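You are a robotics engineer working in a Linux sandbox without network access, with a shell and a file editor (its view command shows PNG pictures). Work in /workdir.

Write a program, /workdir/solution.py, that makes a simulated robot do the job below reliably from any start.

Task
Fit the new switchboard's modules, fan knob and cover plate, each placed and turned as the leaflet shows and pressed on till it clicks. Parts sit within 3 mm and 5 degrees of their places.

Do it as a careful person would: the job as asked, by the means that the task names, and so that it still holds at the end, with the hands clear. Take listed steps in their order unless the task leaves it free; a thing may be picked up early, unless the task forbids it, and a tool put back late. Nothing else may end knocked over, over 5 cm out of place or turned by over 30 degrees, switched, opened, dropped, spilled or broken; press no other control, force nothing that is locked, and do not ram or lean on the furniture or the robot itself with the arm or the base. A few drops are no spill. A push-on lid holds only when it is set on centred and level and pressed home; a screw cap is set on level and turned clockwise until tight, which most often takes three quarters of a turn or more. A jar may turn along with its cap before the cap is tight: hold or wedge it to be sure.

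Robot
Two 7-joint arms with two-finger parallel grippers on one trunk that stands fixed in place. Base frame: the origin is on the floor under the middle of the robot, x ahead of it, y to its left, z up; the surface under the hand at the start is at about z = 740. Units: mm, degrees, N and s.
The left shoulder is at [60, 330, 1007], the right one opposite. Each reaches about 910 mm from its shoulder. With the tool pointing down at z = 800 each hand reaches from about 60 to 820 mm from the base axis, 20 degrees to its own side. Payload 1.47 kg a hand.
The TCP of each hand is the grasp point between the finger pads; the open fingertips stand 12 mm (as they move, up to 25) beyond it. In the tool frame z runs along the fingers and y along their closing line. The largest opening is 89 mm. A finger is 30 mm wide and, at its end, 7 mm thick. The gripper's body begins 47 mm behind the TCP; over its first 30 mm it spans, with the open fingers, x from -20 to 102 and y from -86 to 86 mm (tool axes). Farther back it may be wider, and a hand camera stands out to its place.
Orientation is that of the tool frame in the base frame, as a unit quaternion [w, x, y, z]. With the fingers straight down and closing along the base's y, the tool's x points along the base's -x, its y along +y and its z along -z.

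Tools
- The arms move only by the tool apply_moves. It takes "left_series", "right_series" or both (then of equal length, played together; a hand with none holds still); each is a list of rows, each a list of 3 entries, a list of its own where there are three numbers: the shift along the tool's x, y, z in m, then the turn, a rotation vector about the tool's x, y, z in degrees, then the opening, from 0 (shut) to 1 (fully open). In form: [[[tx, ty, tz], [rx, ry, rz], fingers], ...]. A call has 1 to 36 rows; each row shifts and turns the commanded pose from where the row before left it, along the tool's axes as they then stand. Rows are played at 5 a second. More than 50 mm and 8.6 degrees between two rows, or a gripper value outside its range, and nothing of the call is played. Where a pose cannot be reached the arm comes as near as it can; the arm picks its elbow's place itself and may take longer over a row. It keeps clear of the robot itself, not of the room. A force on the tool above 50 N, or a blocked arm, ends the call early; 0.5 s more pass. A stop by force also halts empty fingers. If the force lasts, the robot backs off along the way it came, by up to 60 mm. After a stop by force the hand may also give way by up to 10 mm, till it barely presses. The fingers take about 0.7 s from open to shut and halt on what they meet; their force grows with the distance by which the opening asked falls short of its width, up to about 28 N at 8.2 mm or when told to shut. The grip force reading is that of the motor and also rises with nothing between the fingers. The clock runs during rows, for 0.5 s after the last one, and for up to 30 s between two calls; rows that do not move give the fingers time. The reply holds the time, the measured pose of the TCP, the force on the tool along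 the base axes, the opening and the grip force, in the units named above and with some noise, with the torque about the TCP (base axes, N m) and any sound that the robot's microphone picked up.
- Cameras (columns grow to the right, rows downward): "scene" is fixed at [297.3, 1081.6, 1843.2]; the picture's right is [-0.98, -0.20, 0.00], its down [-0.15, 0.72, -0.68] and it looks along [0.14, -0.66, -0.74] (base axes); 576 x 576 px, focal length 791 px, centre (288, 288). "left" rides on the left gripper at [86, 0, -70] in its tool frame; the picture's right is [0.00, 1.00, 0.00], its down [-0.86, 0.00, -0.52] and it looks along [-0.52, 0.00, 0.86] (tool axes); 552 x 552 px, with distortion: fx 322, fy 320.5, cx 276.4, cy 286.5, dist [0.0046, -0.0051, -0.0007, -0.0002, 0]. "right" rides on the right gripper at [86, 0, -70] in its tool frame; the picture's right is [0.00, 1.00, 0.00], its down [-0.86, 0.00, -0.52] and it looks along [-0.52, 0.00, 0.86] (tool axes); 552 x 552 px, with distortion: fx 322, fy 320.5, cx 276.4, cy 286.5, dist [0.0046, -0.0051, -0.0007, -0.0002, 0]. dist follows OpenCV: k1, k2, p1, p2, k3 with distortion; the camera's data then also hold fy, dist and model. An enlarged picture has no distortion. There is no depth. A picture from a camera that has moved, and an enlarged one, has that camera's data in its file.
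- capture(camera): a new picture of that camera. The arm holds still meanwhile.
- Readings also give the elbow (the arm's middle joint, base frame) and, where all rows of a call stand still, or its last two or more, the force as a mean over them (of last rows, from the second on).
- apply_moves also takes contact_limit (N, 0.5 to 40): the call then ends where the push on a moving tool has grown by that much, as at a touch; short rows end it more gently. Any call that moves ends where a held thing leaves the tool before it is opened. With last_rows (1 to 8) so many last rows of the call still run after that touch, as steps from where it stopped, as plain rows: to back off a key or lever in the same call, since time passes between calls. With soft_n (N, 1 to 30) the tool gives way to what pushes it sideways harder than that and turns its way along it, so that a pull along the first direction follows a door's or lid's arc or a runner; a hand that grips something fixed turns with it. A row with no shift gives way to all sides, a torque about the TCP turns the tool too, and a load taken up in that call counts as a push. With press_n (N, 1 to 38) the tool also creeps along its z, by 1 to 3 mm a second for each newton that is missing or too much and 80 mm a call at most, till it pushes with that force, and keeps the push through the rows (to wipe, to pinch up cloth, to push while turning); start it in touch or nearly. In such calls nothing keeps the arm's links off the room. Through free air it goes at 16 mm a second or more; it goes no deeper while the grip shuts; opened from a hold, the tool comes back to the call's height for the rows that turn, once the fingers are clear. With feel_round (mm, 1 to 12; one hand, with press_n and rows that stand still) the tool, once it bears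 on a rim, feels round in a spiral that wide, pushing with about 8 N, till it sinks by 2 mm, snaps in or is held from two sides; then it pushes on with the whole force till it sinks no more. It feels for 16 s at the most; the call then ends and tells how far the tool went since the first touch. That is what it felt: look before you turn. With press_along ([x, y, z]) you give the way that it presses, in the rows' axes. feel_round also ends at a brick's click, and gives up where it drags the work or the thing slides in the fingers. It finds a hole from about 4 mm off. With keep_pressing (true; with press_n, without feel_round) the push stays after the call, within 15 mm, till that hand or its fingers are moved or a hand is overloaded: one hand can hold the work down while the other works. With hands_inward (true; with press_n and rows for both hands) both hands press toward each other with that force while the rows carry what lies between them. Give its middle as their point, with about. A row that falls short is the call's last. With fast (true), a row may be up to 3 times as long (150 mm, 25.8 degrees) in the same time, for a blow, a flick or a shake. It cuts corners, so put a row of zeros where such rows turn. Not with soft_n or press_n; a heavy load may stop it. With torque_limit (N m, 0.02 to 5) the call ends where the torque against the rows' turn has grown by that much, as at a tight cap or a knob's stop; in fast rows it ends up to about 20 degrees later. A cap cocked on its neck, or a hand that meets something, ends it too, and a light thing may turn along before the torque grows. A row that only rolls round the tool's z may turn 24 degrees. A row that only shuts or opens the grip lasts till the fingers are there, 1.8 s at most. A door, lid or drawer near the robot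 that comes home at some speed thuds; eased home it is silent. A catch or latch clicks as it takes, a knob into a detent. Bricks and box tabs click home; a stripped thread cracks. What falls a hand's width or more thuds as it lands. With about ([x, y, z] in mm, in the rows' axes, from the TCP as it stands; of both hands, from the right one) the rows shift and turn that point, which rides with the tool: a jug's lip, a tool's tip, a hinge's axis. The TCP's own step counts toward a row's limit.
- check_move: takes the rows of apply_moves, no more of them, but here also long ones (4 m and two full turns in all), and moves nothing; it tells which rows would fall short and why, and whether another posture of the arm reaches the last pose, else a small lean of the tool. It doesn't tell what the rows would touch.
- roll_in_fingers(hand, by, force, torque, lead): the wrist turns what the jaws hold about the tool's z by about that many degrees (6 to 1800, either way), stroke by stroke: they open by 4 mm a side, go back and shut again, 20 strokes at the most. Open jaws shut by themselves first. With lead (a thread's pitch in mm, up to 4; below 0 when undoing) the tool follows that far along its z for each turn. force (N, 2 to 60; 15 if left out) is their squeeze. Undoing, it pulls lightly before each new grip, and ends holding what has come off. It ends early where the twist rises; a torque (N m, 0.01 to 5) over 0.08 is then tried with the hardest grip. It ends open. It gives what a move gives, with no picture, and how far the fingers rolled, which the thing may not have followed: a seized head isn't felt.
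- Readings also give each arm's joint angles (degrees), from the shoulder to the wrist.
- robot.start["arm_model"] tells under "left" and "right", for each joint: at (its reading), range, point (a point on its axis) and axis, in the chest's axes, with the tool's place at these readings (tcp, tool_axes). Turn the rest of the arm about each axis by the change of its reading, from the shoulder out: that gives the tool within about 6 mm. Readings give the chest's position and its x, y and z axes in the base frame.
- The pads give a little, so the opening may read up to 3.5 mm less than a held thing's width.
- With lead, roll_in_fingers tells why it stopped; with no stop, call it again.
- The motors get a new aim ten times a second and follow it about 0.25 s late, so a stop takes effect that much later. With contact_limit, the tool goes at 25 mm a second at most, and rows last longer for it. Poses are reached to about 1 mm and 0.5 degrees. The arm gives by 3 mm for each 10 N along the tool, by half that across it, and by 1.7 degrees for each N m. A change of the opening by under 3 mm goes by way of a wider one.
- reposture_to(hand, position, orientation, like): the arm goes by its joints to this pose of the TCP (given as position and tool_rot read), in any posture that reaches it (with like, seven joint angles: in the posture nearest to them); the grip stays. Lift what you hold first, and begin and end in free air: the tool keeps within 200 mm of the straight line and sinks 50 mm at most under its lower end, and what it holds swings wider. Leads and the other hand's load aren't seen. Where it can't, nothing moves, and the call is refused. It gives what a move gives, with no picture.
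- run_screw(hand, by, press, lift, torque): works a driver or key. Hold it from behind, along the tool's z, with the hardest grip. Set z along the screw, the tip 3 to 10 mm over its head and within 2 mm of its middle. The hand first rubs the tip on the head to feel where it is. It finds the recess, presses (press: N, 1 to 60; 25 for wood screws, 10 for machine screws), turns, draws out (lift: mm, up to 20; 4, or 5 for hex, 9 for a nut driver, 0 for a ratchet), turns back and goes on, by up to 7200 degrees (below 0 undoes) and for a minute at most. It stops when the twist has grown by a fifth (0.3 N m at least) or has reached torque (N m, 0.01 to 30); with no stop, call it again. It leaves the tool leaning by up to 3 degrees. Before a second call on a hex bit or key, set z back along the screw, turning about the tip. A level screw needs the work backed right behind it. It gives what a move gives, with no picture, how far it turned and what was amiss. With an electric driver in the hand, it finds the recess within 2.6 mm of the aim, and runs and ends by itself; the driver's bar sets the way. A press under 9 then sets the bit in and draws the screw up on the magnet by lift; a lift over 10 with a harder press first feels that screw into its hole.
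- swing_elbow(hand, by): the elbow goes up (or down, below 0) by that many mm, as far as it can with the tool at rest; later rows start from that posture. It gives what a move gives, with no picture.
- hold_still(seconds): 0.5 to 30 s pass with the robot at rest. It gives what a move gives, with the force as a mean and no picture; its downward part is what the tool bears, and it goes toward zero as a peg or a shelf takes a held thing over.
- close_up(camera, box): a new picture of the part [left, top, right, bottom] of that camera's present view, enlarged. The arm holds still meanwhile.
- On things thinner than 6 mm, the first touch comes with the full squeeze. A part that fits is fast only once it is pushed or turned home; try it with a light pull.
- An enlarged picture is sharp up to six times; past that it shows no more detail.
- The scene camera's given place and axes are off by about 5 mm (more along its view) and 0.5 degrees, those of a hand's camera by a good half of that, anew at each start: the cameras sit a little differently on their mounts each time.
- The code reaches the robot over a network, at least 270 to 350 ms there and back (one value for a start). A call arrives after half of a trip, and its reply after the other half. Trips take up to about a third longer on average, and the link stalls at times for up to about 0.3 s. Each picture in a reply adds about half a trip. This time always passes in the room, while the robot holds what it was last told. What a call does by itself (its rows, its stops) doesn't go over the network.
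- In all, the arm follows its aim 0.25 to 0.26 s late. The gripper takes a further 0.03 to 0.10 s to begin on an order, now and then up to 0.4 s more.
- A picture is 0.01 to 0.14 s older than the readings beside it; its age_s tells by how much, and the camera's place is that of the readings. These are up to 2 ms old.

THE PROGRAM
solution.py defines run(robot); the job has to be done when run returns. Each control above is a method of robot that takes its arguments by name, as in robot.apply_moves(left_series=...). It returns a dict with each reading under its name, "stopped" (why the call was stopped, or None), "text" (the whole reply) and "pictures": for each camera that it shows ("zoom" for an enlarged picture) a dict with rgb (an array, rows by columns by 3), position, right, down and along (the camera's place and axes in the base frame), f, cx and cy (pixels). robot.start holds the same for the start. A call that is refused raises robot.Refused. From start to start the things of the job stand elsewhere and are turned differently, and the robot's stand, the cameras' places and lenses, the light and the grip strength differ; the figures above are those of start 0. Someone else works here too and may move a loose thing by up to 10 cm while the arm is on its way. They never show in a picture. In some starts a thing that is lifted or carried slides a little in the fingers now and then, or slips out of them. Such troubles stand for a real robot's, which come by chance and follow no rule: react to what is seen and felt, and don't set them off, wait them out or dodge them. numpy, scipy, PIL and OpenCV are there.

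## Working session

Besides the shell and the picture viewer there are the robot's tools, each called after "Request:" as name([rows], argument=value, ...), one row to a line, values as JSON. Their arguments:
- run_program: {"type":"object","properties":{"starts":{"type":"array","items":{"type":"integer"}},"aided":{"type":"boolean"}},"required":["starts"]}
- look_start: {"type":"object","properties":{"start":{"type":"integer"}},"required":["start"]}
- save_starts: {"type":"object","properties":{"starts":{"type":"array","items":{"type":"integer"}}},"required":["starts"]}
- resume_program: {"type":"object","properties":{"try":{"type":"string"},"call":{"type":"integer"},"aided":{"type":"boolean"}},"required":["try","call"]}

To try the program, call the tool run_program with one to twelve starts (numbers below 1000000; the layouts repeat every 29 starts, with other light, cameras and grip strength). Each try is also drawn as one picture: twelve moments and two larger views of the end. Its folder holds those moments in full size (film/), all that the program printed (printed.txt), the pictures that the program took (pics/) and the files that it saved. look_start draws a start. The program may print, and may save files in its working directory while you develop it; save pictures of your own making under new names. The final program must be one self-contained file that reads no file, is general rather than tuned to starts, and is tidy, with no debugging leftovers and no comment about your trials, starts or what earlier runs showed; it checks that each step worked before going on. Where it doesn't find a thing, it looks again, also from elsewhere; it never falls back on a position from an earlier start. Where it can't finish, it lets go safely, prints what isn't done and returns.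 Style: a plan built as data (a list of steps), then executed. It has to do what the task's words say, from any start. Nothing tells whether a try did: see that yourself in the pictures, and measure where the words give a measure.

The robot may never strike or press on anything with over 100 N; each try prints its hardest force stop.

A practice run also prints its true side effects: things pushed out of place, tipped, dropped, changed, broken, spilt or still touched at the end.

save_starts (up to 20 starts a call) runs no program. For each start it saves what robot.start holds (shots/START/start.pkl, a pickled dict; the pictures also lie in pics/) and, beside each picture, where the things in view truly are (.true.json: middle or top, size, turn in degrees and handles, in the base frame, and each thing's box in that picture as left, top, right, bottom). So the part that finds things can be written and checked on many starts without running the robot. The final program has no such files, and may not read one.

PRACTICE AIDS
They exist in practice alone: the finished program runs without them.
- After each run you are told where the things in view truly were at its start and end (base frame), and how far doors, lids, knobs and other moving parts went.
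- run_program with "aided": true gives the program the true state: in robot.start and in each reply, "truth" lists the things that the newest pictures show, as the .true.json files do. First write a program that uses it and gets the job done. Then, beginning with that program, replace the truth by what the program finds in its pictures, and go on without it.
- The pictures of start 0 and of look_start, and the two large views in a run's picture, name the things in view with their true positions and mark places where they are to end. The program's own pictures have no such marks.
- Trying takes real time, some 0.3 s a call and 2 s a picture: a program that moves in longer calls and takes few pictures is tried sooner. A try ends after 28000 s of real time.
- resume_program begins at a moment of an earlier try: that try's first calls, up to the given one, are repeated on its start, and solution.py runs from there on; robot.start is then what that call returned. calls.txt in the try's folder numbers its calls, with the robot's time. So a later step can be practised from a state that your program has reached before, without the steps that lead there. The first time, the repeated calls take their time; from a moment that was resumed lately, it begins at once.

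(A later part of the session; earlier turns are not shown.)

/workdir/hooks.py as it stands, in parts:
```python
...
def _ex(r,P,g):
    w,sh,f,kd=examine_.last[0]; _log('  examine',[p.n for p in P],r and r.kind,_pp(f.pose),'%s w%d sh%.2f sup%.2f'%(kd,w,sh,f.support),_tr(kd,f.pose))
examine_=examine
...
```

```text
truly, at the end (base frame, mm): grid box middle [631.0, 125.0, 767.0], turned -91.0 degrees; rocker module middle [666.0, 158.0, 790.0], turned -91.0 degrees; rocker module middle [667.0, 180.0, 790.0], turned -91.0 degrees; rocker module middle [666.0, 113.0, 790.0], turned -91.0 degrees; rocker module middle [666.0, 135.0, 790.0], turned -91.0 degrees; regulator module middle [665.0, 79.0, 794.0], turned -91.0 degrees; indicator module middle [598.0, 181.0, 790.0], turned -91.0 degrees; socket module middle [597.0, 148.0, 789.0], turned -91.0 degrees; power module middle [597.0, 114.0, 790.0], turned -91.0 degrees; charger module middle [596.0, 91.0, 789.0], turned -91.0 degrees; blank module middle [596.0, 69.0, 789.0], turned 89.0 degrees; fan knob middle [665.0, 79.0, 811.0], turned -91.0 degrees; cover plate middle [631.0, 125.0, 798.0], turned -91.0 degrees; cover tray middle [623.0, 449.0, 746.0], turned -83.0 degrees
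eard: snap
397  727.3    move l stop to [631.2 125.3 817.4 -90.9   0. ] off [ 0.3 -0.4  9.6 -0.3 -0.2] F [-0.1 -0.1 -0.1] gap 0.0 heard: snap 
All parts are fitted.
...................................................................................................
...................................................................................................
...................................................................................................
...................................................................................................
...................................................................................................
...................................................................................................
...................................................................................................
...................................................................................................
...................................................................................................
...................................................................................................
...................................................................................................
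...................................................................................................
...................................................................................................
...................................................................................................
...................................................................................................
...................................................................................................
...................................................................................................
...................................................................................................
...................................................................................................
...................................................................................................
...................................................................................................
...................................................................................................
...................................................................................................
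real 1295 s, cpu 89 s, 63 pictures

start 212: the program ran to its end; ended at 635 s after 335 calls; force stops 0; side effects: none; picture: runs/024_start212/film.png
truly, at the start (base frame, mm): grid box middle [615.0, -42.0, 767.0], turned -91.0 degrees; rocker module middle [539.0, -422.0, 760.0], turned 120.0 degrees; rocker module middle [622.0, -313.0, 760.0], turned 50.0 degrees; rocker module middle [651.0, -556.0, 756.0], turned 30.0 degrees; rocker module middle [745.0, -528.0, 756.0], turned -174.0 degrees; regulator module middle [812.0, -325.0, 760.0], turned -73.0 degrees; indicator module middle [547.0, -507.0, 756.0], turned -143.0 degrees; socket module middle [543.0, -304.0, 759.0], turned -71.0 degrees; power module middle [445.0, -214.0, 756.0], turned -61.0 degrees; charger module middle [437.0, -110.0, 755.0], turned -46.0 degrees; blank module middle [705.0, -395.0, 759.0], turned -174.0 degrees; fan knob middle [430.0, -313.0, 747.0], turned 154.0 degrees; cover plate middle [544.0, 313.0, 756.0], turned -4.0 degrees; module tray middle [615.0, -340.0, 745.0], turned -90.0 degrees; cover tray middle [618.0, 278.0, 746.0], turned -98.0 degrees
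truly, at the end (base frame, mm): grid box middle [615.0, -42.0, 767.0], turned -91.0 degrees; rocker module middle [650.0, 14.0, 790.0], turned -91.0 degrees; rocker module middle [649.0, -31.0, 790.0], turned -91.0 degrees; rocker module middle [650.0, -8.0, 790.0], turned -91.0 degrees; rocker module middle [649.0, -53.0, 790.0], turned -91.0 degrees; regulator module middle [649.0, -87.0, 794.0], turned -91.0 degrees; indicator module middle [581.0, 15.0, 790.0], turned -91.0 degrees; socket module middle [580.0, -19.0, 789.0], turned -91.0 degrees; power module middle [580.0, -53.0, 790.0], turned -91.0 degrees; charger module middle [580.0, -75.0, 789.0], turned 89.0 degrees; blank module middle [580.0, -98.0, 789.0], turned -91.0 degrees; fan knob middle [649.0, -87.0, 811.0], turned -91.0 degrees; cover plate middle [615.0, -42.0, 798.0], turned -91.0 degrees; module tray middle [615.0, -340.0, 745.0], turned -90.0 degrees; cover tray middle [618.0, 278.0, 746.0], turned -98.0 degrees
eard: snap
332  629.4    move l stop to [614.3 -40.9 817.2 -90.7   0. ] off [ 0.5 -0.5  9.2 -0.2 -0.3] F [ 0.  -0.7  0.2] gap 0.1 heard: snap 
All parts are fitted.
...................................................................................................
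...................................................................................................
...................................................................................................
...................................................................................................
...................................................................................................
...................................................................................................
...................................................................................................
...................................................................................................
...................................................................................................
...................................................................................................
...................................................................................................
...................................................................................................
...................................................................................................
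...................................................................................................
...................................................................................................
...................................................................................................
...................................................................................................
...................................................................................................
...................................................................................................
...................................................................................................
...................................................................................................
...................................................................................................
...................................................................................................
real 1070 s, cpu 91 s, 59 pictures
```

```bash
cd /workdir; sed -i 's/examine_.last\[0\]/examine.last[0]/; /^examine_=examine/d' hooks.py; ./lg 024_start205 0 9999 170 | sed -n '/STEP 11/,$p' | grep -v "Trying again: there is no way" | head -50; ./lg 024_start224 0 9999 170 | sed -n '/STEP 10/,/STEP 11/p'
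```

```text
373 689.6 STEP 11 cover
374 689.6 plan cover [626. 371.2 750.8] y12.4 t0.6 left w23 pick [626. 371. 775. 12. -0.] place [683. 54. 818. -89. 0.] seat d8 [15. 52. 23. 58. -29. 61. 41.]
377 694.1 cover p58 [625.1 370.2 750.9] y12.4 t0.4 | err [-0.9 0.3 -1.1] y-179.6 tilt0
378 698.6 move l ok to [625.1 370.2 774.9 12.4 0. ] off [-0.2 -1.7 0.1 0.2 -0. ] F [0.7 0.9 0.5] gap 37.9 
379 700.0 grip 0 gap 23.3 
383 705.9 box p59 [683.5 55. 793.9] y-88.6 t0.2 sup0.86 | err [0.4 1.1 -0.1] y0.4 tilt0
383 705.9 inhand | err [0.4 1. -1.2] y-179.9 tilt1
384 708.6 move l ok to [683.3 55.2 847.2 -88.6 0.1] off [-0.2 -0.5 0.3 -0.1 0.3] F [0.8 -0.7 0.2] gap 23.3 
384 708.6 settled [-0.2 -0.5 0.3]
385 711.0 move l ok to [683.3 55.2 832.2 -88.6 0.1] off [-0.6 -1.7 0.3 -0.1 -0.1] F [-0.9 -0.7 -0.1] gap 23.3 
386 712.4 grip 29 gap 29.5 
387 713.5 press cover
390 716.6 grip 0 gap 0.0 
391 720.5 move l stop to [683.5 55. 817.4 -88.6 0. ] off [0.3 0.3 15.6 -0.1 0. ] F [-0.5 0.3 -0.1] gap 0.0 
392 722.6 move l stop to [683.5 55. 812.4 -88.6 0. ] off [0.4 -0.5 20.5 0.1 -0.2] F [0.4 -0.7 0.2] gap 0.0 
393 724.6 move l stop to [683.5 55. 809.4 -88.6 0. ] off [0. -0.9 23.4 0.2 -0.4] F [-0.4 -0.8 0.5] gap 0.0 
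394 727.1 move l stop to [683.5 55. 806.4 -88.6 0. ] off [0.4 -1.2 26.8 -0.1 0.2] F [-0.5 -0.6 0.6] gap 0.0 
395 728.9 LOOK FOR cover [683.5 55. 800.9]
398 732.8 box p60 [683.4 54.4 794.1] y-89.0 t0.0 sup0.32 | err [0.4 0.4 0.1] y0.0 tilt0
Trying again: the box is not where it was.
413 751.2 cover p65 None 
414 751.2 cover p66 [684.1 52.3 798.6] y91.7 t3.2 | err [0.1 0.1 -1.4] y-0.3 tilt3
416 760.0 wound left [-36. -37. 7. 145. 14. 60. -36.]
417 762.3 unwound left [-7. -39. -16. 145. -5. 58. -19.]
Stopped: the cover could not be fitted.
Not fitted: cover.
real 1335 s, cpu 113 s, 66 pictures
345 696.4 STEP 10 knob
346 696.4 plan knob [781.7 -353.6 743.9] y106.6 t0.0 right w26 pick [780. -354. 776. 2. 12.] place [687. -342. 776. 75. 12.] RELAY d4 [12. 50. 27. 63. -21. 72. 37.]
349 703.7 identify p60 [782. -354. 744.] knob [781.2 -353.9 744. ] y106.6 t0.0 knob w217 sh0.76 sup0.80 | err [0.2 0.1 0.5] y0.6 tilt0
350 710.0 move r ok to [779.2 -353.9 776. 1.6 12. ] off [-0.2 -0.7 0.3 -0.1 -0.1] F [-0.5 0.1 -0.5] gap 41.2 
351 711.5 grip 0 gap 25.6 
355 720.0 move r ok to [687.4 -342.3 791.9 75. 12. ] off [-1.1 0. 0.3 0.2 0.1] F [-0.4 0.2 0.4] gap 25.6 
356 723.1 move r stop to [687.4 -342.3 773.9 75. 12. ] off [0.4 -0.1 2.2 0.1 -0.1] F [-0.8 0.7 0.4] gap 25.6 
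357 724.6 grip 32 gap 32.5 
359 725.8 plan knob [688. -340. 743.8] y180.0 t0.0 right w26 pick [688. -338. 776. -90. 12.] place [726. -33. 835. -0. 12.] seat d4 [-40. 50. 47. 89. -28. 53. -64.]
362 733.2 identify p61 [688. -340. 744.] knob [687.8 -340.6 744.1] y-179.3 t0.0 knob w205 sh0.76 sup0.76 | err [-0.2 0.4 0.6] y0.7 tilt0
363 738.5 move r ok to [687.8 -338.6 776.2 -89.3 12. ] off [-0.3 -0.5 0.3 -0.3 -0.1] F [0.5 0.4 0.3] gap 41.7 
364 739.8 grip 0 gap 26.3 
368 746.1 box p62 [693.1 11.4 793.6] y-90.3 t0.2 sup0.95 | err [0. -0.5 -0.4] y-0.3 tilt0
368 746.1 inhand | err [0.5 0.3 -0.4] y14.4 tilt4
369 749.8 move r ok to [726. -33.7 855.9 -0.3 12. ] off [0.2 0.3 1. 0.1 0. ] F [0.8 -0.4 0.2] gap 25.6 
369 749.8 settled [0.2 0.3 1. ]
370 752.3 move r ok to [726. -33.7 839.9 -0.3 12. ] off [0.3 0.2 -0.3 0.1 -0.1] F [-2.3 0.1 -0.2] gap 25.6 
371 753.6 grip 32 gap 32.6 
372 755.5 press knob
375 759.2 grip 0 gap 0.0 
376 765.4 SOUND heard: snap
376 765.4 move r stop to [734.6 -33.7 839.7 -0.3 15. ] off [0.1 -0.4 6.7 0.1 -0.1] F [0.6 0.5 0.3] gap 0.0 heard: snap 
377 766.7 STEP 11 cover
```

```bash
cd /workdir; ./lg 024_start207 0 9999 190 | sed -n '/STEP 6/,$p' | head -70;  ./lg 024_start227 0 9999 190 | sed -n '/STEP 8/,$p' | head -40
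```

```text
262 512.1 STEP 6 indicator
265 519.4 plan indicator [771.8 -423.7 739. ] y-125.1 t0.0 right w21 pick [771. -423. 781. -35. 12.] place [687. -61. 781. 60. 12.] RELAY d8 [1. -40. -21. 145. -11. 60. -13.]
268 523.1 identify p44 [772. -424. 739.] indicator [771.8 -423.8 738.9] y54.8 t0.0 indicator w379 sh0.82 sup1.00 | err [-0.2 0.2 -1.1] y-0.2 tilt0
269 528.7 move r ok to [770.8 -423.1 781.1 -35.2 12. ] off [0.8 1.4 -0.3 0.2 0.1] F [1. -0.5 0.5] gap 37.1 
270 530.4 grip 0 gap 22.0 
274 541.1 move r ok to [687.3 -61.3 796.8 60. 12. ] off [-0.8 -0. 0.5 0.2 0.1] F [0.2 0.8 -0.3] gap 22.0 
275 543.9 move r ok to [687.3 -61.3 778.8 60. 12. ] off [0.7 1.5 1.7 -0.3 0.2] F [-0.4 -0.7 1.3] gap 22.0 
276 545.2 grip 28 gap 28.0 
280 550.8 plan indicator [688. -60. 739.2] y-30.0 t0.0 left w44 pick [687. -60. 780. -30. 12.] place [786. 142. 814. 5. 12.] seat d8 [8. -42. -28. 145. -16. 60. -9.]
283 556.2 identify p45 [688. -60. 739.] indicator [688.4 -58.8 739.2] y149.4 t0.0 indicator w427 sh0.78 sup0.99 | err [-0.6 0.2 -0.8] y0.4 tilt0
284 562.0 move l ok to [687.7 -58.3 779.9 -30.6 12. ] off [0.2 0.7 -0.4 0.1 -0.4] F [0.7 0. 0.4] gap 59.1 
285 563.8 grip 0 gap 44.4 
289 572.1 box p46 [732.9 102.8 793.1] y-175.5 t0.0 sup0.94 | err [-1. -0.2 -0.9] y-0.5 tilt0
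289 572.1 inhand | err [-0.8 -0.1 -1. ] y-179.5 tilt1
290 575.4 move l ok to [785.5 141.6 840.3 4.5 12. ] off [0.9 0.7 0.3 -0.1 0.2] F [0.2 -0.1 1.1] gap 44.4 
291 576.4 settled [-0.1 0.4 -1.1]
292 578.8 SOUND heard: pop
292 578.8 move l stop to [785.5 141.6 823.3 4.5 12. ] off [0.3 0.1 7.7 -0.1 -0.3] F [-1.1 -1. 0. ] gap 44.4 heard: pop 
293 580.5 move l ok to [785.5 141.6 823.3 4.5 12. ] off [-0.3 0.1 2.7 0.1 0.1] F [-2.5 -1.8 3.7] gap 44.4 
294 582.1 grip 51 gap 50.5 
295 584.0 press indicator
298 587.5 grip 0 gap 0.2 
299 591.1 move l stop to [788.6 141.8 823.6 4.5 25. ] off [0.8 -0.8 15.8 0.1 -0. ] F [-0.8 -0.1 1.3] gap 0.2 
300 593.7 SOUND heard: snap
300 593.7 move l stop to [788.6 141.8 818.6 4.5 25. ] off [0.9 -1. 18.5 0.1 0.5] F [0. 0. -0.2] gap 0.2 heard: snap 
301 596.7 move l stop to [788.6 141.8 815.6 4.5 25. ] off [0.3 0.1 18.5 -0.1 -0. ] F [-1.5 -0.4 2. ] gap 0.2 
302 599.4 move l stop to [788.6 141.8 812.6 4.5 25. ] off [0.4 -0. 21.4 -0.1 -0. ] F [-0.4 1.1 2. ] gap 0.2 
303 600.6 LOOK FOR indicator [786.3 141.6 798.1]
306 603.6 box p47 [733.2 102.8 794.8] y-175.5 t0.1 sup0.93 | err [-0.8 -0.2 0.8] y-0.5 tilt0
318 622.4 in mouth [49, 50, 51] [-0.2 0.4 -1.1] y0.0 t0.0
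Trying again: the indicator did not click home.
320 626.9 wound left [36. -58. -44. 142. -39. 72. 11.]
321 628.8 unwound left [-7. -39. -16. 145. -5. 59. -19.]
321 628.8 press indicator
324 633.9 grip 0 gap 0.0 
325 638.5 move l stop to [788.9 141.8 825.3 4.5 25. ] off [0.5 1.7 8.6 0.2 0.1] F [0.1 0.5 1.2] gap 0.0 
326 640.7 move l stop to [788.9 141.8 820.3 4.5 25. ] off [0.5 1.6 13.5 0.2 0.1] F [-0.8 0. 1.8] gap 0.0 
327 643.3 move l stop to [788.9 141.8 817.3 4.5 25. ] off [0.6 1.4 16.5 -0.3 0.1] F [-1.7 0.3 2.5] gap 0.0 
328 646.0 move l stop to [788.9 141.8 814.3 4.5 25. ] off [0.8 1.4 19.5 -0.1 0.1] F [-1.5 -0.2 2. ] gap 0.0 
329 647.2 LOOK FOR indicator [786.8 141.3 798.7]
332 650.2 box p52 [733.3 102.7 795.2] y-175.5 t0.1 sup0.93 | err [-0.7 -0.3 1.2] y-0.5 tilt0
344 669.1 in mouth [54, 55, 56] [-0. -0.2 -1.3] y-0.0 t0.6
Trying again: the indicator did not click home.
346 673.7 wound left [34. -57. -44. 143. -38. 71. 10.]
347 675.6 unwound left [-7. -39. -15. 146. -5. 59. -18.]
347 675.6 press indicator
350 680.9 grip 0 gap 0.1 
351 685.5 move l stop to [789. 141.7 825.7 4.5 25. ] off [0.2 2. 8.4 0.1 -0.1] F [0.4 -0.4 1.3] gap 0.1 
352 687.9 move l stop to [789. 141.7 820.7 4.5 25. ] off [1.1 1.8 13.3 0.2 0.4] F [-1.2 0.7 2.3] gap 0.1 
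353 690.5 move l stop to [789. 141.7 817.7 4.5 25. ] off [0.8 1.9 16.2 -0.3 -0.2] F [-0.3 -0.3 1.9] gap 0.1 
354 693.4 move l stop to [789. 141.7 814.7 4.5 25. ] off [0.9 1.8 19.2 0.3 -0.2] F [-0.5 0.9 4. ] gap 0.1 
355 694.9 LOOK FOR indicator [786.8 141.4 798.9]
358 697.3 box p57 [733.4 102.9 794.9] y-175.5 t0.1 sup0.92 | err [-0.7 -0.1 0.9] y0.5 tilt0
370 715.6 in mouth [59, 60, 61] [-0.1 0.5 -1.3] y-0.4 t0.3
Trying again: the indicator did not click home.
372 720.3 wound left [33. -56. -43. 142. -37. 70. 9.]
373 722.2 unwound left [-7. -39. -16. 145. -5. 59. -18.]
373 722.2 press indicator
376 727.2 grip 0 gap 0.0 
377 731.7 move l stop to [789.1 141.8 825.5 4.5 25. ] off [-0.2 -0.2 8.4 -0.4 0.5] F [-1.1 -0.1 1.7] gap 0.0 
378 733.8 move l stop to [789.1 141.8 820.5 4.5 25. ] off [0. -0.1 13.3 0.2 -0.6] F [0.1 -0.2 2.5] gap 0.0 
379 736.5 move l stop to [789.1 141.8 817.5 4.5 25. ] off [-0.7 -0.2 16.4 0.1 0.6] F [-0.9 0. 2.1] gap 0.0 
380 739.1 move l stop to [789.1 141.8 814.5 4.5 25. ] off [-0.5 -0.1 19.3 0.3 -0.2] F [-1.3 1.3 3.3] gap 0.0 
381 740.3 LOOK FOR indicator [786.8 141.1 798.6]
384 743.4 box p62 [733.5 102.6 795.2] y-175.5 t0.1 sup0.93 | err [-0.5 0.6 1.2] y0.5 tilt0
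396 762.2 in mouth [64, 65, 66] [-0.1 0.4 -1. ] y-0.6 t0.5
Trying again: the indicator did not click home.
398 766.9 wound left [-57. -41. 24. 143. 27. 65. -47.]
399 768.9 unwound left [-7. -39. -16. 145. -5. 59. -19.]
399 768.9 press indicator
```

```bash
cd /workdir; ./lg 024_start227 0 9999 190 | sed -n '/STEP 8/,$p' | head -60; grep -h -E "pop|Trying" runs/024_*/printed.txt | sed 's/  */ /g' | cut -c1-100 | sort | uniq -c | sort -rn | head -20; tail -3 runs/024_start207/calls.txt | cut -c1-300
```

```text
     16 Trying again: there is no way to carry the cover.
     16 Trying again: the indicator did not click home.
      2 Trying again: the charger did not click home.
      1 Trying again: the socket slipped from the fingers.
      1 Trying again: the regulator slipped from the fingers.
      1 Trying again: the box is not where it was.
      1 320 600.3 move r stop to [657. -7. 824.6 92. -0. ] off [-0.7 0.1 10.5 0.2 0. ] F [ 0.5 -1.8 0.7] gap
      1 320 600.3 SOUND heard: pop
      1 292 578.8 move l stop to [785.5 141.6 823.3 4.5 12. ] off [ 0.3 0.1 7.7 -0.1 -0.3] F [-1.1 -1. 0. ] 
      1 292 578.8 SOUND heard: pop
709 1329.5 s check_move
710 1333.5 s apply_moves
711 1335.3 s reposture_to
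```

```bash
cd /workdir; grep -l "pop" runs/024_*/printed.txt; grep -l slipped runs/024_*/printed.txt; ./lg 024_start227 308 345 190;  for r in $(grep -l slipped runs/024_*/printed.txt); do echo $r; grep -B14 -A3 slipped $r | sed 's/  */ /g' | cut -c1-220; done
```

```text
runs/024_start207/printed.txt
runs/024_start227/printed.txt
runs/024_start224/printed.txt
runs/024_start227/printed.txt
308 576.5 plan power [630.6 -374. 743.9] y164.6 t0.0 right w44 pick [631. -374. 784. -15. 0.] place [657. -8. 814. 92. -0.] seat d8 [-16. -38. -8. 145. 1. 59. -24.]
311 580.4 identify p54 [631. -374. 744.] power [630.6 -373.7 744.4] y164.4 t0.0 power w561 sh0.70 sup0.97 | err [-0.4 0.3 0.4] y-0.6 tilt0
312 586.5 move r ok to [630.6 -373.7 784.9 -15.6 -0. ] off [-1.1 0.2 -0. -0.2 0.1] F [0.1 0.1 0.8] gap 59.2 
313 588.5 grip 0 gap 44.4 
317 594.1 box p55 [691.1 6. 794.1] y-88.0 t0.3 sup0.94 | err [-1. 1.1 0.1] y0.0 tilt0
317 594.1 inhand | err [0.1 -1.5 0.6] y-0.1 tilt0
318 596.5 move r ok to [657. -7. 841.6 92. -0. ] off [-0.5 0.1 0.5 0.2 -0.3] F [1.2 -2.5 1.6] gap 44.4 
318 596.5 settled [-0.5 0.1 0.5]
319 598.1 move r stop to [657. -7. 824.6 92. -0. ] off [0.1 0. 17.5 0.2 0.1] F [-1.1 -0.5 0.9] gap 44.4 
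320 600.3 SOUND heard: pop
320 600.3 move r stop to [657. -7. 824.6 92. -0. ] off [-0.7 0.1 10.5 0.2 0. ] F [0.5 -1.8 0.7] gap 44.4 heard: pop 
324 603.0 box p56 [690.9 5.1 794.1] y-87.9 t0.2 sup0.91 | err [-1.2 0.1 0.1] y0.1 tilt0
324 603.0 inhand | err [-0.3 -0.4 0.5] y-0.2 tilt0
325 605.7 move r ok to [656.9 -6.8 841.7 92.1 -0. ] off [0.3 -0.3 0.1 0.2 -0.1] F [-0.6 -0.4 0. ] gap 44.4 
325 605.7 settled [0.3 -0.3 0.1]
326 607.7 move r stop to [656.9 -6.8 824.7 92.1 -0. ] off [-0.5 -0.1 10.4 0.2 -0.1] F [0. -0.3 -0.2] gap 44.4 
327 609.4 move r stop to [656.9 -6.8 824.7 92.1 -0. ] off [-0.2 -0.1 10.4 0.2 -0.1] F [-0.5 -0.5 1. ] gap 44.4 
331 612.0 box p57 [691.1 5.1 794.4] y-88.0 t0.4 sup0.95 | err [-1.1 0.1 0.4] y0.0 tilt0
331 612.0 inhand | err [-0.1 -0.5 0.2] y-0.4 tilt0
332 614.5 move r ok to [657.1 -9.2 842. 92. -0. ] off [0.2 -0.8 0.1 0.1 -0.2] F [0.1 0.5 0.3] gap 44.4 
332 614.5 settled [0.2 -0.8 0.1]
333 617.4 move r stop to [657.1 -9.2 825. 92. -0. ] off [0.8 -0.2 2.2 0.1 0.2] F [0.1 -0.1 1. ] gap 44.4 
334 618.7 grip 51 gap 50.4 
335 619.7 press power
338 623.2 grip 0 gap 0.0 
339 627.1 move r stop to [657. -7.4 821.3 92. 0. ] off [0.4 -0.5 13.6 -0.1 -0.1] F [-0.9 -0.4 1.7] gap 0.0 
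340 629.8 SOUND heard: snap
340 629.8 move r stop to [657. -7.4 816.3 92. 0. ] off [0.9 -0.1 13.7 -0.1 -0. ] F [-0.2 -0.2 0.8] gap 0.0 heard: snap 
341 631.9 move r stop to [657. -7.4 813.3 92. 0. ] off [0.7 -0.5 16.6 -0.1 0. ] F [-0.8 0.1 1.3] gap 0.0 
342 634.5 move r stop to [657. -7.4 810.3 92. 0. ] off [0.5 -0. 19.6 -0.1 -0. ] F [-0.3 -0.7 1.9] gap 0.0 
343 635.7 LOOK FOR power [657. -7.4 799.4]
runs/024_start224/printed.txt
169 350.1 plan socket [ 845.7 -250. 740. ] y123.5 t0.0 right w44 pick [ 843. -252. 782. 34. 35.] place [ 546. -119. 782. 60. 35.] RELAY d8 [ 44. 55. -35. 61. 26. 58. 15.]
172 355.0 identify p39 [ 846. -250. 740.] socket [ 845.5 -250.6 739.8] y123.4 t0.0 socket w605 sh0.95 sup1.00 | err [ 0.5 0.4 -0.2] y0.4 tilt0
173 361.0 move r ok to [ 842.9 -252.3 781.5 33.4 35. ] off [0.2 1.4 0.4 0.2 0. ] F [ 0.4 -1.1 -0.1] gap 59.5 
174 363.0 grip 0 gap 44.5 
178 372.0 move r ok to [ 546.9 -117.9 798. 60. 35. ] off [0.3 0.6 0.8 0.2 0. ] F [-1. 0.5 -0.8] gap 44.5 
179 375.0 move r stop to [ 546.9 -117.9 780. 60. 35. ] off [ 0.5 -0.1 2.1 0.2 0. ] F [-0.6 0.5 1. ] gap 44.5 
180 376.4 grip 50 gap 50.2 
184 382.4 plan socket [ 548. -116. 739.8] y150.0 t0.0 left w44 pick [ 548. -116. 780. -120. 0.] place [659. 34. 814. -0. 0.] seat d8 [-23. -36. -3. 144. 6. 59. -28.]
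187 387.9 identify p40 [ 548. -116. 740.] socket [ 548.1 -116.5 739.8] y150.4 t0.0 socket w706 sh0.89 sup1.00 | err [ 0.1 -0.5 -0.2] y-0.6 tilt0
188 394.6 move l ok to [ 548.1 -116.5 780.3 -119.6 0. ] off [-1.2 -0.1 1.4 -0.2 -0.1] F [-0.7 -0.6 0.2] gap 59.3 
189 396.7 grip 0 gap 44.2 
192 401.4 move l stop to [658.7 34.2 857.2 -0.2 0. ] off [-152.4 -7.2 -17.3 -103.7 -0.1] F [ 0.5 -0.1 -0.8] gap 0.3 ['stopped in row 10 (left hand): the held thing left the tool; the commanded pose is now the measured on
193 402.6 LOOK FOR socket [506.3 27. 864.9]
197 406.1 identify p42 [523. -23. 740.] socket [522.1 -22.1 739. ] y157.0 t0.0 socket w601 sh0.95 sup1.00 | err [ 0.1 -0.1 -1. ] y-0.0 tilt0
Trying again: the socket slipped from the fingers.
200 413.2 plan socket [522.1 -22.1 739. ] y157.0 t0.0 left w44 pick [ 522. -22. 779. -113. 0.] place [659. 34. 814. -0. 0.] seat d8 [-13. -38. -11. 145. -1. 58. -22.]
203 419.6 identify p43 [522. -22. 740.] None [522.1 -34.1 739.8] y107.5 t0.0 knob w-317 sh-1.25 sup0.00 | err [-258.9 319.9 -3.7] y1.5 tilt0
204 423.9 LOOK FOR socket [522.1 -22.1 764. ]
runs/024_start227/printed.txt
183 351.9 grip 0 gap 0.0 
184 355.9 move r stop to [726.5 -2.5 824.7 77. 25. ] off [ 1.8 2.6 14.2 -0.3 0.4] F [-0.4 1.2 0.8] gap 0.0 
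185 358.9 SOUND heard: snap
185 358.9 move r stop to [726.5 -2.5 819.7 77. 25. ] off [ 0.5 0.3 14.2 -0.2 -0.1] F [-0.8 0.1 1.4] gap 0.0 heard: snap 
186 360.2 STEP 4 regulator
187 360.2 plan regulator [523.2 44.8 739.6] y151.2 t0.0 right w44 pick [522. 45. 780. -29. 12.] place [727. -39. 815. 92. 12.] seat d8 [ 10. 53. 20. 61. 6. 55. -60.]
190 365.5 identify p38 [523. 45. 740.] regulator [523.8 45.4 740.8] y151.4 t0.0 regulator w668 sh0.89 sup0.99 | err [-0.2 0.4 0.8] y0.4 tilt0
191 370.7 move r ok to [523.1 45.9 781.5 -28.6 12. ] off [ 1. -0.1 -1.5 0.1 -0. ] F [-0.3 0.4 0.1] gap 59.3 
192 372.5 grip 0 gap 44.3 
195 377.5 move r stop to [727.1 -38.9 855.6 92. 12. ] off [-138.4 58.1 -1.3 -84. 0.2] F [ 1.6 -1.6 -0.4] gap 0.1 ['stopped in row 9 (right hand): the held thing left the tool; the commanded pose is now the measured one',
196 378.6 LOOK FOR regulator [588.7 19.2 879.3]
202 387.6 identify p40 [538. 35. 740.] regulator [538.2 34.4 739.3] y157.0 t0.0 regulator w530 sh0.93 sup0.85 | err [ 0.2 -0.6 -0.7] y-0.0 tilt0
203 387.6 identify p41 [460. -13. 740.] charger [458.9 -12.9 739.1] y177.7 t0.0 charger w347 sh0.42 sup0.95 | err [-0.1 0.1 -0.9] y179.7 tilt0
204 387.6 identify p42 [654. 199. 740.] None [651.5 203.1 739.4] y103.3 t0.0 knob w-39 sh-0.52 sup0.29 | err [ 82.5 670.1 -0.1] y116.3 tilt0
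Trying again: the regulator slipped from the fingers.
207 400.0 plan regulator [538.2 34.4 739.3] y157.0 t0.0 right w44 pick [537. 35. 780. -23. 12.] place [727. -39. 815. 92. 12.] seat d8 [ 17. -45. -34. 144. -23. 63. -3.]
210 405.5 identify p43 [538. 34. 740.] regulator [538.2 34.5 740.2] y157.0 t0.0 regulator w637 sh0.87 sup0.95 | err [ 0.2 -0.5 0.2] y-0.0 tilt0
211 411.7 move r ok to [537.4 34.8 780.9 -23. 12. ] off [ 0. -0.5 0.9 -0.1 0. ] F [ 0. 0.8 -0.8] gap 59.4 
```

```bash
cd /workdir; cat > tmp/s1.py <<'E'
import re,glob,sys
import numpy as np
def arr(s): return np.array([float(x) for x in s.split()])
for f in sorted(g for p in sys.argv[1:] for g in glob.glob('runs/%s_*/printed.txt'%p)):
    L=open(f).read().splitlines(); cur=None
    for i,l in enumerate(L):
        if 'STEP' in l: step=l.split()[3]
        if ' plan ' in l and ' seat ' in l:
            m=re.search(r'plan (\w+) .*(left|right) w(\d+) pick \[(.*?)\] place \[(.*?)\] seat d(\d+)',l); cur=m
        if 'box p' in l and 'err' in l: be=re.search(r'err \[(.*?)\] y(\S+)',l)
        if 'inhand' in l: ie=re.search(r'err \[(.*?)\] y(\S+) tilt(\d+)',l)
        if 'settled' in l and cur:
            z=arr(cur[5])[2]; s=[]
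            for k in L[i+1:i+6]:
                if 'move' in k:
                    m=re.search(r'move \w (\w+) to \[(.*?)\] off \[(.*?)\] F \[(.*?)\]',k); to,off,F=arr(m[2]),arr(m[3]),arr(m[4])
                    s.append('%s %.0f>%.1f F%.0f%s'%(m[1],to[2]-z,to[2]+off[2]-z,np.linalg.norm(F),' POP' if 'pop' in k else ''))
                elif 'SOUND' not in k: break
            bad=len(s)>1 or 'stop' in s[0] or abs(wrapy:=((float(ie[2])+90)%180-90))>2 or int(ie[3])>2
            if bad or 'all' in sys.argv: print(f[14:17],step,cur[1][:5],cur[2][0],'w'+cur[3],'d'+cur[6],'lean',int(arr(cur[4])[4]),'|',' ; '.join(s),'| miss',(arr(be[1])-arr(ie[1])).round(1),'yaw %.1f tilt %s'%((float(ie[2])+90)%180-90,ie[3]))
E
./py tmp/s1.py 024; grep -c settled runs/024_*/printed.txt | awk -F: '{s+=$2} END {print s}'
```

```text
204 0 rocke l w44 d8 lean 0 | stop 10>12.2 F2 | miss [-1.3 -2.8 -1.7] yaw -0.4 tilt 0
204 1 rocke l w44 d8 lean 0 | stop 11>13.5 F2 | miss [-0.2  0.7 -1.8] yaw -0.1 tilt 0
204 4 regul l w44 d8 lean -12 | stop 10>10.1 F2 | miss [-0.4  0.9  0. ] yaw 0.2 tilt 0
204 5 socke r w44 d8 lean 24 | stop 8>16.9 F1 ; stop 8>15.3 F1 | miss [ 1.1 -0.1 -0.1] yaw 0.3 tilt 0
204 5 socke r w44 d8 lean 24 | stop 8>17.8 F1 ; stop 8>17.9 F2 | miss [ 0.6 -0.7 -0.5] yaw -0.1 tilt 0
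204 7 power r w44 d8 lean 24 | stop 10>10.6 F3 | miss [-0.1 -0.3 -0.7] yaw 0.5 tilt 0
204 8 blank l w44 d8 lean 0 | stop 11>13.4 F1 | miss [ 0.2 -0.2 -0.6] yaw -0.2 tilt 0
205 0 rocke l w44 d8 lean 24 | stop 10>13.5 F0 ; ok 10>12.8 F2 | miss [ 0.5  0.3 -1.2] yaw -0.5 tilt 1
205 1 rocke r w44 d8 lean 45 | stop 10>14.1 F2 ; ok 10>12.8 F4 | miss [-0.6  1.8 -1.5] yaw 0.0 tilt 0
205 3 rocke l w44 d8 lean 12 | stop 11>14.0 F1 | miss [1.  0.8 0.1] yaw 0.1 tilt 0
205 6 indic r w44 d8 lean 12 | stop 9>13.3 F2 ; ok 9>13.1 F5 | miss [ 0.8 -1.8 -0.1] yaw -0.3 tilt 1
205 7 power l w44 d8 lean 0 | stop 10>19.9 F2 ; ok 10>11.9 F4 | miss [ 0.7  1.9 -0.9] yaw -0.3 tilt 0
205 10 knob l w26 d4 lean 12 | stop 4>7.6 F1 ; ok 4>7.4 F5 | miss [1.5 0.9 0.1] yaw 0.4 tilt 0
207 0 rocke r w44 d8 lean 45 | stop 9>18.7 F1 ; stop 9>17.0 F0 | miss [ 0.1 -0.1 -0.1] yaw -0.6 tilt 0
207 0 rocke r w44 d8 lean 45 | stop 9>18.2 F1 ; stop 9>18.3 F2 | miss [ 0.6 -0.1 -1.3] yaw -0.6 tilt 0
207 2 rocke l w44 d8 lean 12 | stop 11>13.7 F1 | miss [ 1.3 -0.2  0.7] yaw 0.5 tilt 0
207 6 indic l w44 d8 lean 12 | stop 9>17.0 F1 POP ; ok 9>12.0 F5 | miss [-0.2 -0.1  0.1] yaw 0.5 tilt 1
208 2 rocke l w44 d8 lean 24 | stop 10>17.6 F2 ; ok 10>13.1 F7 | miss [ 0.5 -0.1 -0.1] yaw 0.3 tilt 0
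208 3 rocke r w44 d8 lean 24 | stop 9>17.0 F2 ; ok 9>11.7 F3 | miss [-0.4 -0.3  0.5] yaw 0.1 tilt 0
208 4 regul l w44 d8 lean 0 | stop 11>20.2 F1 ; stop 11>20.0 F1 | miss [ 0.2  0.6 -0.3] yaw 0.0 tilt 0
208 5 socke r w44 d8 lean 12 | stop 12>23.4 F1 ; stop 12>23.4 F1 | miss [-0.8  2.3 -3.3] yaw 0.2 tilt 4
208 5 socke r w44 d8 lean 12 | stop 11>23.8 F2 ; stop 11>23.5 F2 | miss [-0.7  1.6 -4. ] yaw -0.5 tilt 4
208 5 socke r w44 d8 lean 12 | stop 12>23.4 F1 ; stop 12>23.4 F1 | miss [ 0.   1.3 -3.8] yaw 0.1 tilt 4
208 5 socke r w44 d8 lean 12 | stop 12>23.5 F1 ; stop 12>23.5 F1 | miss [-0.5  1.5 -3.6] yaw 0.3 tilt 4
208 5 socke r w44 d8 lean 12 | stop 11>23.6 F2 ; stop 11>23.5 F3 | miss [-0.5  1.5 -4.3] yaw 0.4 tilt 4
208 5 socke r w44 d8 lean 12 | stop 11>23.8 F1 ; stop 11>23.8 F2 | miss [ 0.   1.3 -3.8] yaw 0.4 tilt 4
208 5 socke r w44 d8 lean 12 | ok 11>11.7 F2 | miss [-0.4  1.2 -4.3] yaw 0.2 tilt 4
208 6 indic l w44 d8 lean 0 | stop 10>22.5 F1 ; ok 10>11.8 F3 | miss [-0.3  0.6 -2.2] yaw 0.1 tilt 0
208 7 power l w44 d8 lean 0 | stop 9>19.1 F1 ; stop 9>11.0 F1 | miss [-0.5 -0.8  0.2] yaw 0.4 tilt 0
208 8 blank l w44 d8 lean 0 | stop 10>20.0 F1 ; stop 10>20.0 F1 | miss [ 0.3  1.7 -0.9] yaw 0.4 tilt 0
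208 8 blank l w44 d8 lean 0 | stop 10>12.0 F1 | miss [-0.3  0.9 -0.7] yaw -0.1 tilt 0
208 9 charg l w44 d8 lean 0 | stop 9>10.8 F3 | miss [-0.2  1.7 -0.6] yaw -0.5 tilt 0
212 1 rocke r w44 d8 lean 0 | stop 11>11.8 F1 | miss [-1.6  1.3 -0.3] yaw 0.0 tilt 0
212 3 rocke r w44 d8 lean 0 | stop 11>13.7 F1 | miss [-0.2  0.9 -0.9] yaw -0.1 tilt 0
212 5 socke r w44 d8 lean 0 | stop 11>19.2 F0 ; ok 11>11.2 F2 | miss [-0.7  0.7 -0.4] yaw 0.2 tilt 0
212 7 power r w44 d8 lean 0 | stop 9>11.5 F1 | miss [-0.4 -0.2 -0.3] yaw 0.2 tilt 0
212 8 blank r w44 d8 lean 0 | stop 11>12.7 F2 | miss [ 0.   0.1 -0.3] yaw -0.1 tilt 0
214 1 rocke l w44 d8 lean 0 | stop 9>11.6 F2 | miss [-0.6  0.  -0.4] yaw 0.2 tilt 0
214 2 rocke l w44 d8 lean 0 | stop 11>18.7 F1 ; ok 11>14.5 F6 | miss [0.2 0.2 0. ] yaw 0.4 tilt 0
214 7 power l w44 d8 lean 0 | stop 10>20.2 F1 ; ok 10>11.5 F3 | miss [-0.7 -0.8 -0.3] yaw 0.4 tilt 0
214 9 charg l w44 d8 lean 0 | stop 11>18.8 F2 ; ok 11>12.7 F3 | miss [0.3 0.4 1. ] yaw -0.5 tilt 0
214 10 knob r w26 d4 lean 24 | stop 3>7.1 F1 ; ok 3>4.0 F3 | miss [ 0.2  0.2 -0.9] yaw 0.2 tilt 0
216 0 rocke l w21 d8 lean 12 | stop 9>19.2 F1 ; ok 9>10.5 F2 | miss [-1.7  1.3 -0.3] yaw 0.0 tilt 0
216 2 rocke l w44 d8 lean 24 | stop 7>11.2 F1 ; ok 7>11.0 F4 | miss [ 0.9  1.  -0.7] yaw 0.0 tilt 0
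216 3 rocke l w44 d8 lean 24 | stop 10>19.9 F1 ; ok 10>11.9 F4 | miss [ 0.3  0.8 -2.2] yaw -0.6 tilt 0
216 6 indic r w21 d4 lean 24 | stop 12>15.6 F1 ; ok 12>11.2 F4 | miss [-0.3 -0.6  0.6] yaw 0.1 tilt 0
216 7 power r w21 d8 lean 0 | stop 13>21.4 F1 ; ok 13>14.1 F6 | miss [ 1.  -0.7 -3.5] yaw 0.1 tilt 0
216 8 blank r w44 d8 lean 0 | stop 10>13.7 F2 ; ok 10>13.4 F3 | miss [-0.5 -0.1  0.3] yaw -0.3 tilt 0
216 9 charg r w44 d8 lean 0 | stop 8>17.6 F0 ; ok 8>10.2 F2 | miss [-1.1  0.9  0.5] yaw -0.4 tilt 0
216 10 knob r w26 d4 lean 12 | stop 4>7.0 F2 | miss [0.9 1.6 0.6] yaw -0.1 tilt 0
218 0 rocke l w44 d8 lean 0 | stop 8>16.4 F0 ; ok 8>10.3 F3 | miss [ 0.1 -1.5 -0.3] yaw -0.9 tilt 0
218 2 rocke r w44 d8 lean 45 | stop 8>17.1 F1 ; ok 8>10.7 F5 | miss [-0.7  0.7  0.1] yaw -0.3 tilt 0
218 3 rocke l w44 d8 lean 12 | stop 8>13.4 F1 ; ok 8>13.1 F6 | miss [ 0.7 -0.1 -0.3] yaw -0.2 tilt 0
218 8 blank r w44 d8 lean 0 | stop 11>18.3 F0 ; ok 11>13.3 F4 | miss [ 0.6 -0.2 -0.7] yaw -0.5 tilt 0
218 9 charg r w44 d8 lean 0 | stop 11>18.5 F1 ; ok 11>13.7 F5 | miss [-0.1  1.   0. ] yaw 0.5 tilt 0
223 0 rocke l w44 d8 lean 0 | stop 10>19.0 F1 ; ok 10>12.2 F5 | miss [-0.2 -0.3 -0.3] yaw 0.9 tilt 0
223 8 blank r w44 d8 lean 35 | stop 12>14.6 F1 | miss [0.  0.1 0. ] yaw -0.4 tilt 0
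224 1 rocke l w44 d8 lean 12 | stop 11>21.0 F1 ; ok 11>12.0 F4 | miss [-0.5  0.3 -2.4] yaw 0.6 tilt 2
224 5 socke l w44 d8 lean 0 | stop 10>18.7 F1 ; stop 10>18.7 F1 | miss [ 0.8 -0.2  0. ] yaw -0.3 tilt 0
224 5 socke l w44 d8 lean 0 | stop 10>20.3 F1 ; stop 10>20.1 F0 | miss [ 1.2 -0.1 -0.5] yaw -0.2 tilt 0
224 6 indic l w44 d8 lean 0 | stop 10>12.3 F2 | miss [ 0.3 -0.3  0.4] yaw -0.5 tilt 1
224 7 power r w44 d8 lean 0 | stop 10>18.2 F2 ; ok 10>12.1 F5 | miss [ 0.4  0.  -0.5] yaw 0.0 tilt 0
224 8 blank r w44 d8 lean 0 | stop 12>21.4 F1 ; stop 12>21.4 F1 | miss [ 0.8  1.4 -0.8] yaw -0.2 tilt 0
224 8 blank r w44 d8 lean 0 | stop 12>21.3 F1 ; stop 12>21.3 F1 | miss [0.  0.7 0.4] yaw -0.3 tilt 0
224 9 charg r w44 d8 lean 0 | stop 11>15.5 F3 ; ok 11>14.7 F3 | miss [ 0.9 -0.1 -3.1] yaw 0.4 tilt 2
224 10 knob r w26 d4 lean 12 | ok 5>4.6 F2 | miss [-0.5 -0.8  0. ] yaw 14.4 tilt 4
227 1 rocke r w44 d8 lean 35 | stop 8>18.5 F1 ; stop 8>18.4 F1 | miss [-1.5  0.5 -0.1] yaw 0.0 tilt 0
227 2 rocke l w44 d8 lean 24 | stop 8>11.7 F1 ; ok 8>9.9 F4 | miss [-1.3 -0.8 -2.1] yaw 0.3 tilt 3
227 3 rocke r w44 d8 lean 24 | stop 10>14.5 F1 ; ok 10>11.6 F4 | miss [-1.1 -0.3 -2.4] yaw 0.1 tilt 3
227 4 regul r w44 d8 lean 12 | stop 12>21.4 F1 ; stop 12>21.5 F1 | miss [-1.   0.5 -0.2] yaw 0.1 tilt 0
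227 4 regul r w44 d8 lean 12 | stop 12>21.6 F2 ; stop 12>21.6 F2 | miss [-1.   0.4  0. ] yaw 0.1 tilt 0
227 5 socke r w44 d8 lean 0 | stop 9>19.5 F1 ; stop 9>19.5 F1 | miss [-0.9  0.8 -0.6] yaw -0.1 tilt 0
227 5 socke r w44 d8 lean 0 | stop 10>19.3 F1 ; stop 10>19.4 F1 | miss [-0.9  0.3  0.3] yaw -0.1 tilt 0
227 6 indic l w44 d8 lean 0 | stop 7>11.1 F0 ; stop 7>10.8 F2 | miss [-1.4 -1.2  0. ] yaw -0.2 tilt 0
227 6 indic l w44 d8 lean 0 | stop 7>17.2 F1 ; ok 7>10.5 F7 | miss [-0.4 -1.1  0. ] yaw 0.1 tilt 0
227 7 power r w44 d8 lean 0 | stop 11>28.1 F2 ; stop 11>21.1 F2 POP | miss [-1.1  2.6 -0.5] yaw -0.1 tilt 0
227 7 power r w44 d8 lean 0 | stop 11>21.1 F0 ; stop 11>21.1 F1 | miss [-0.9  0.5 -0.4] yaw -0.2 tilt 0
227 7 power r w44 d8 lean 0 | stop 11>13.2 F1 | miss [-1.   0.6  0.2] yaw -0.4 tilt 0
147
```

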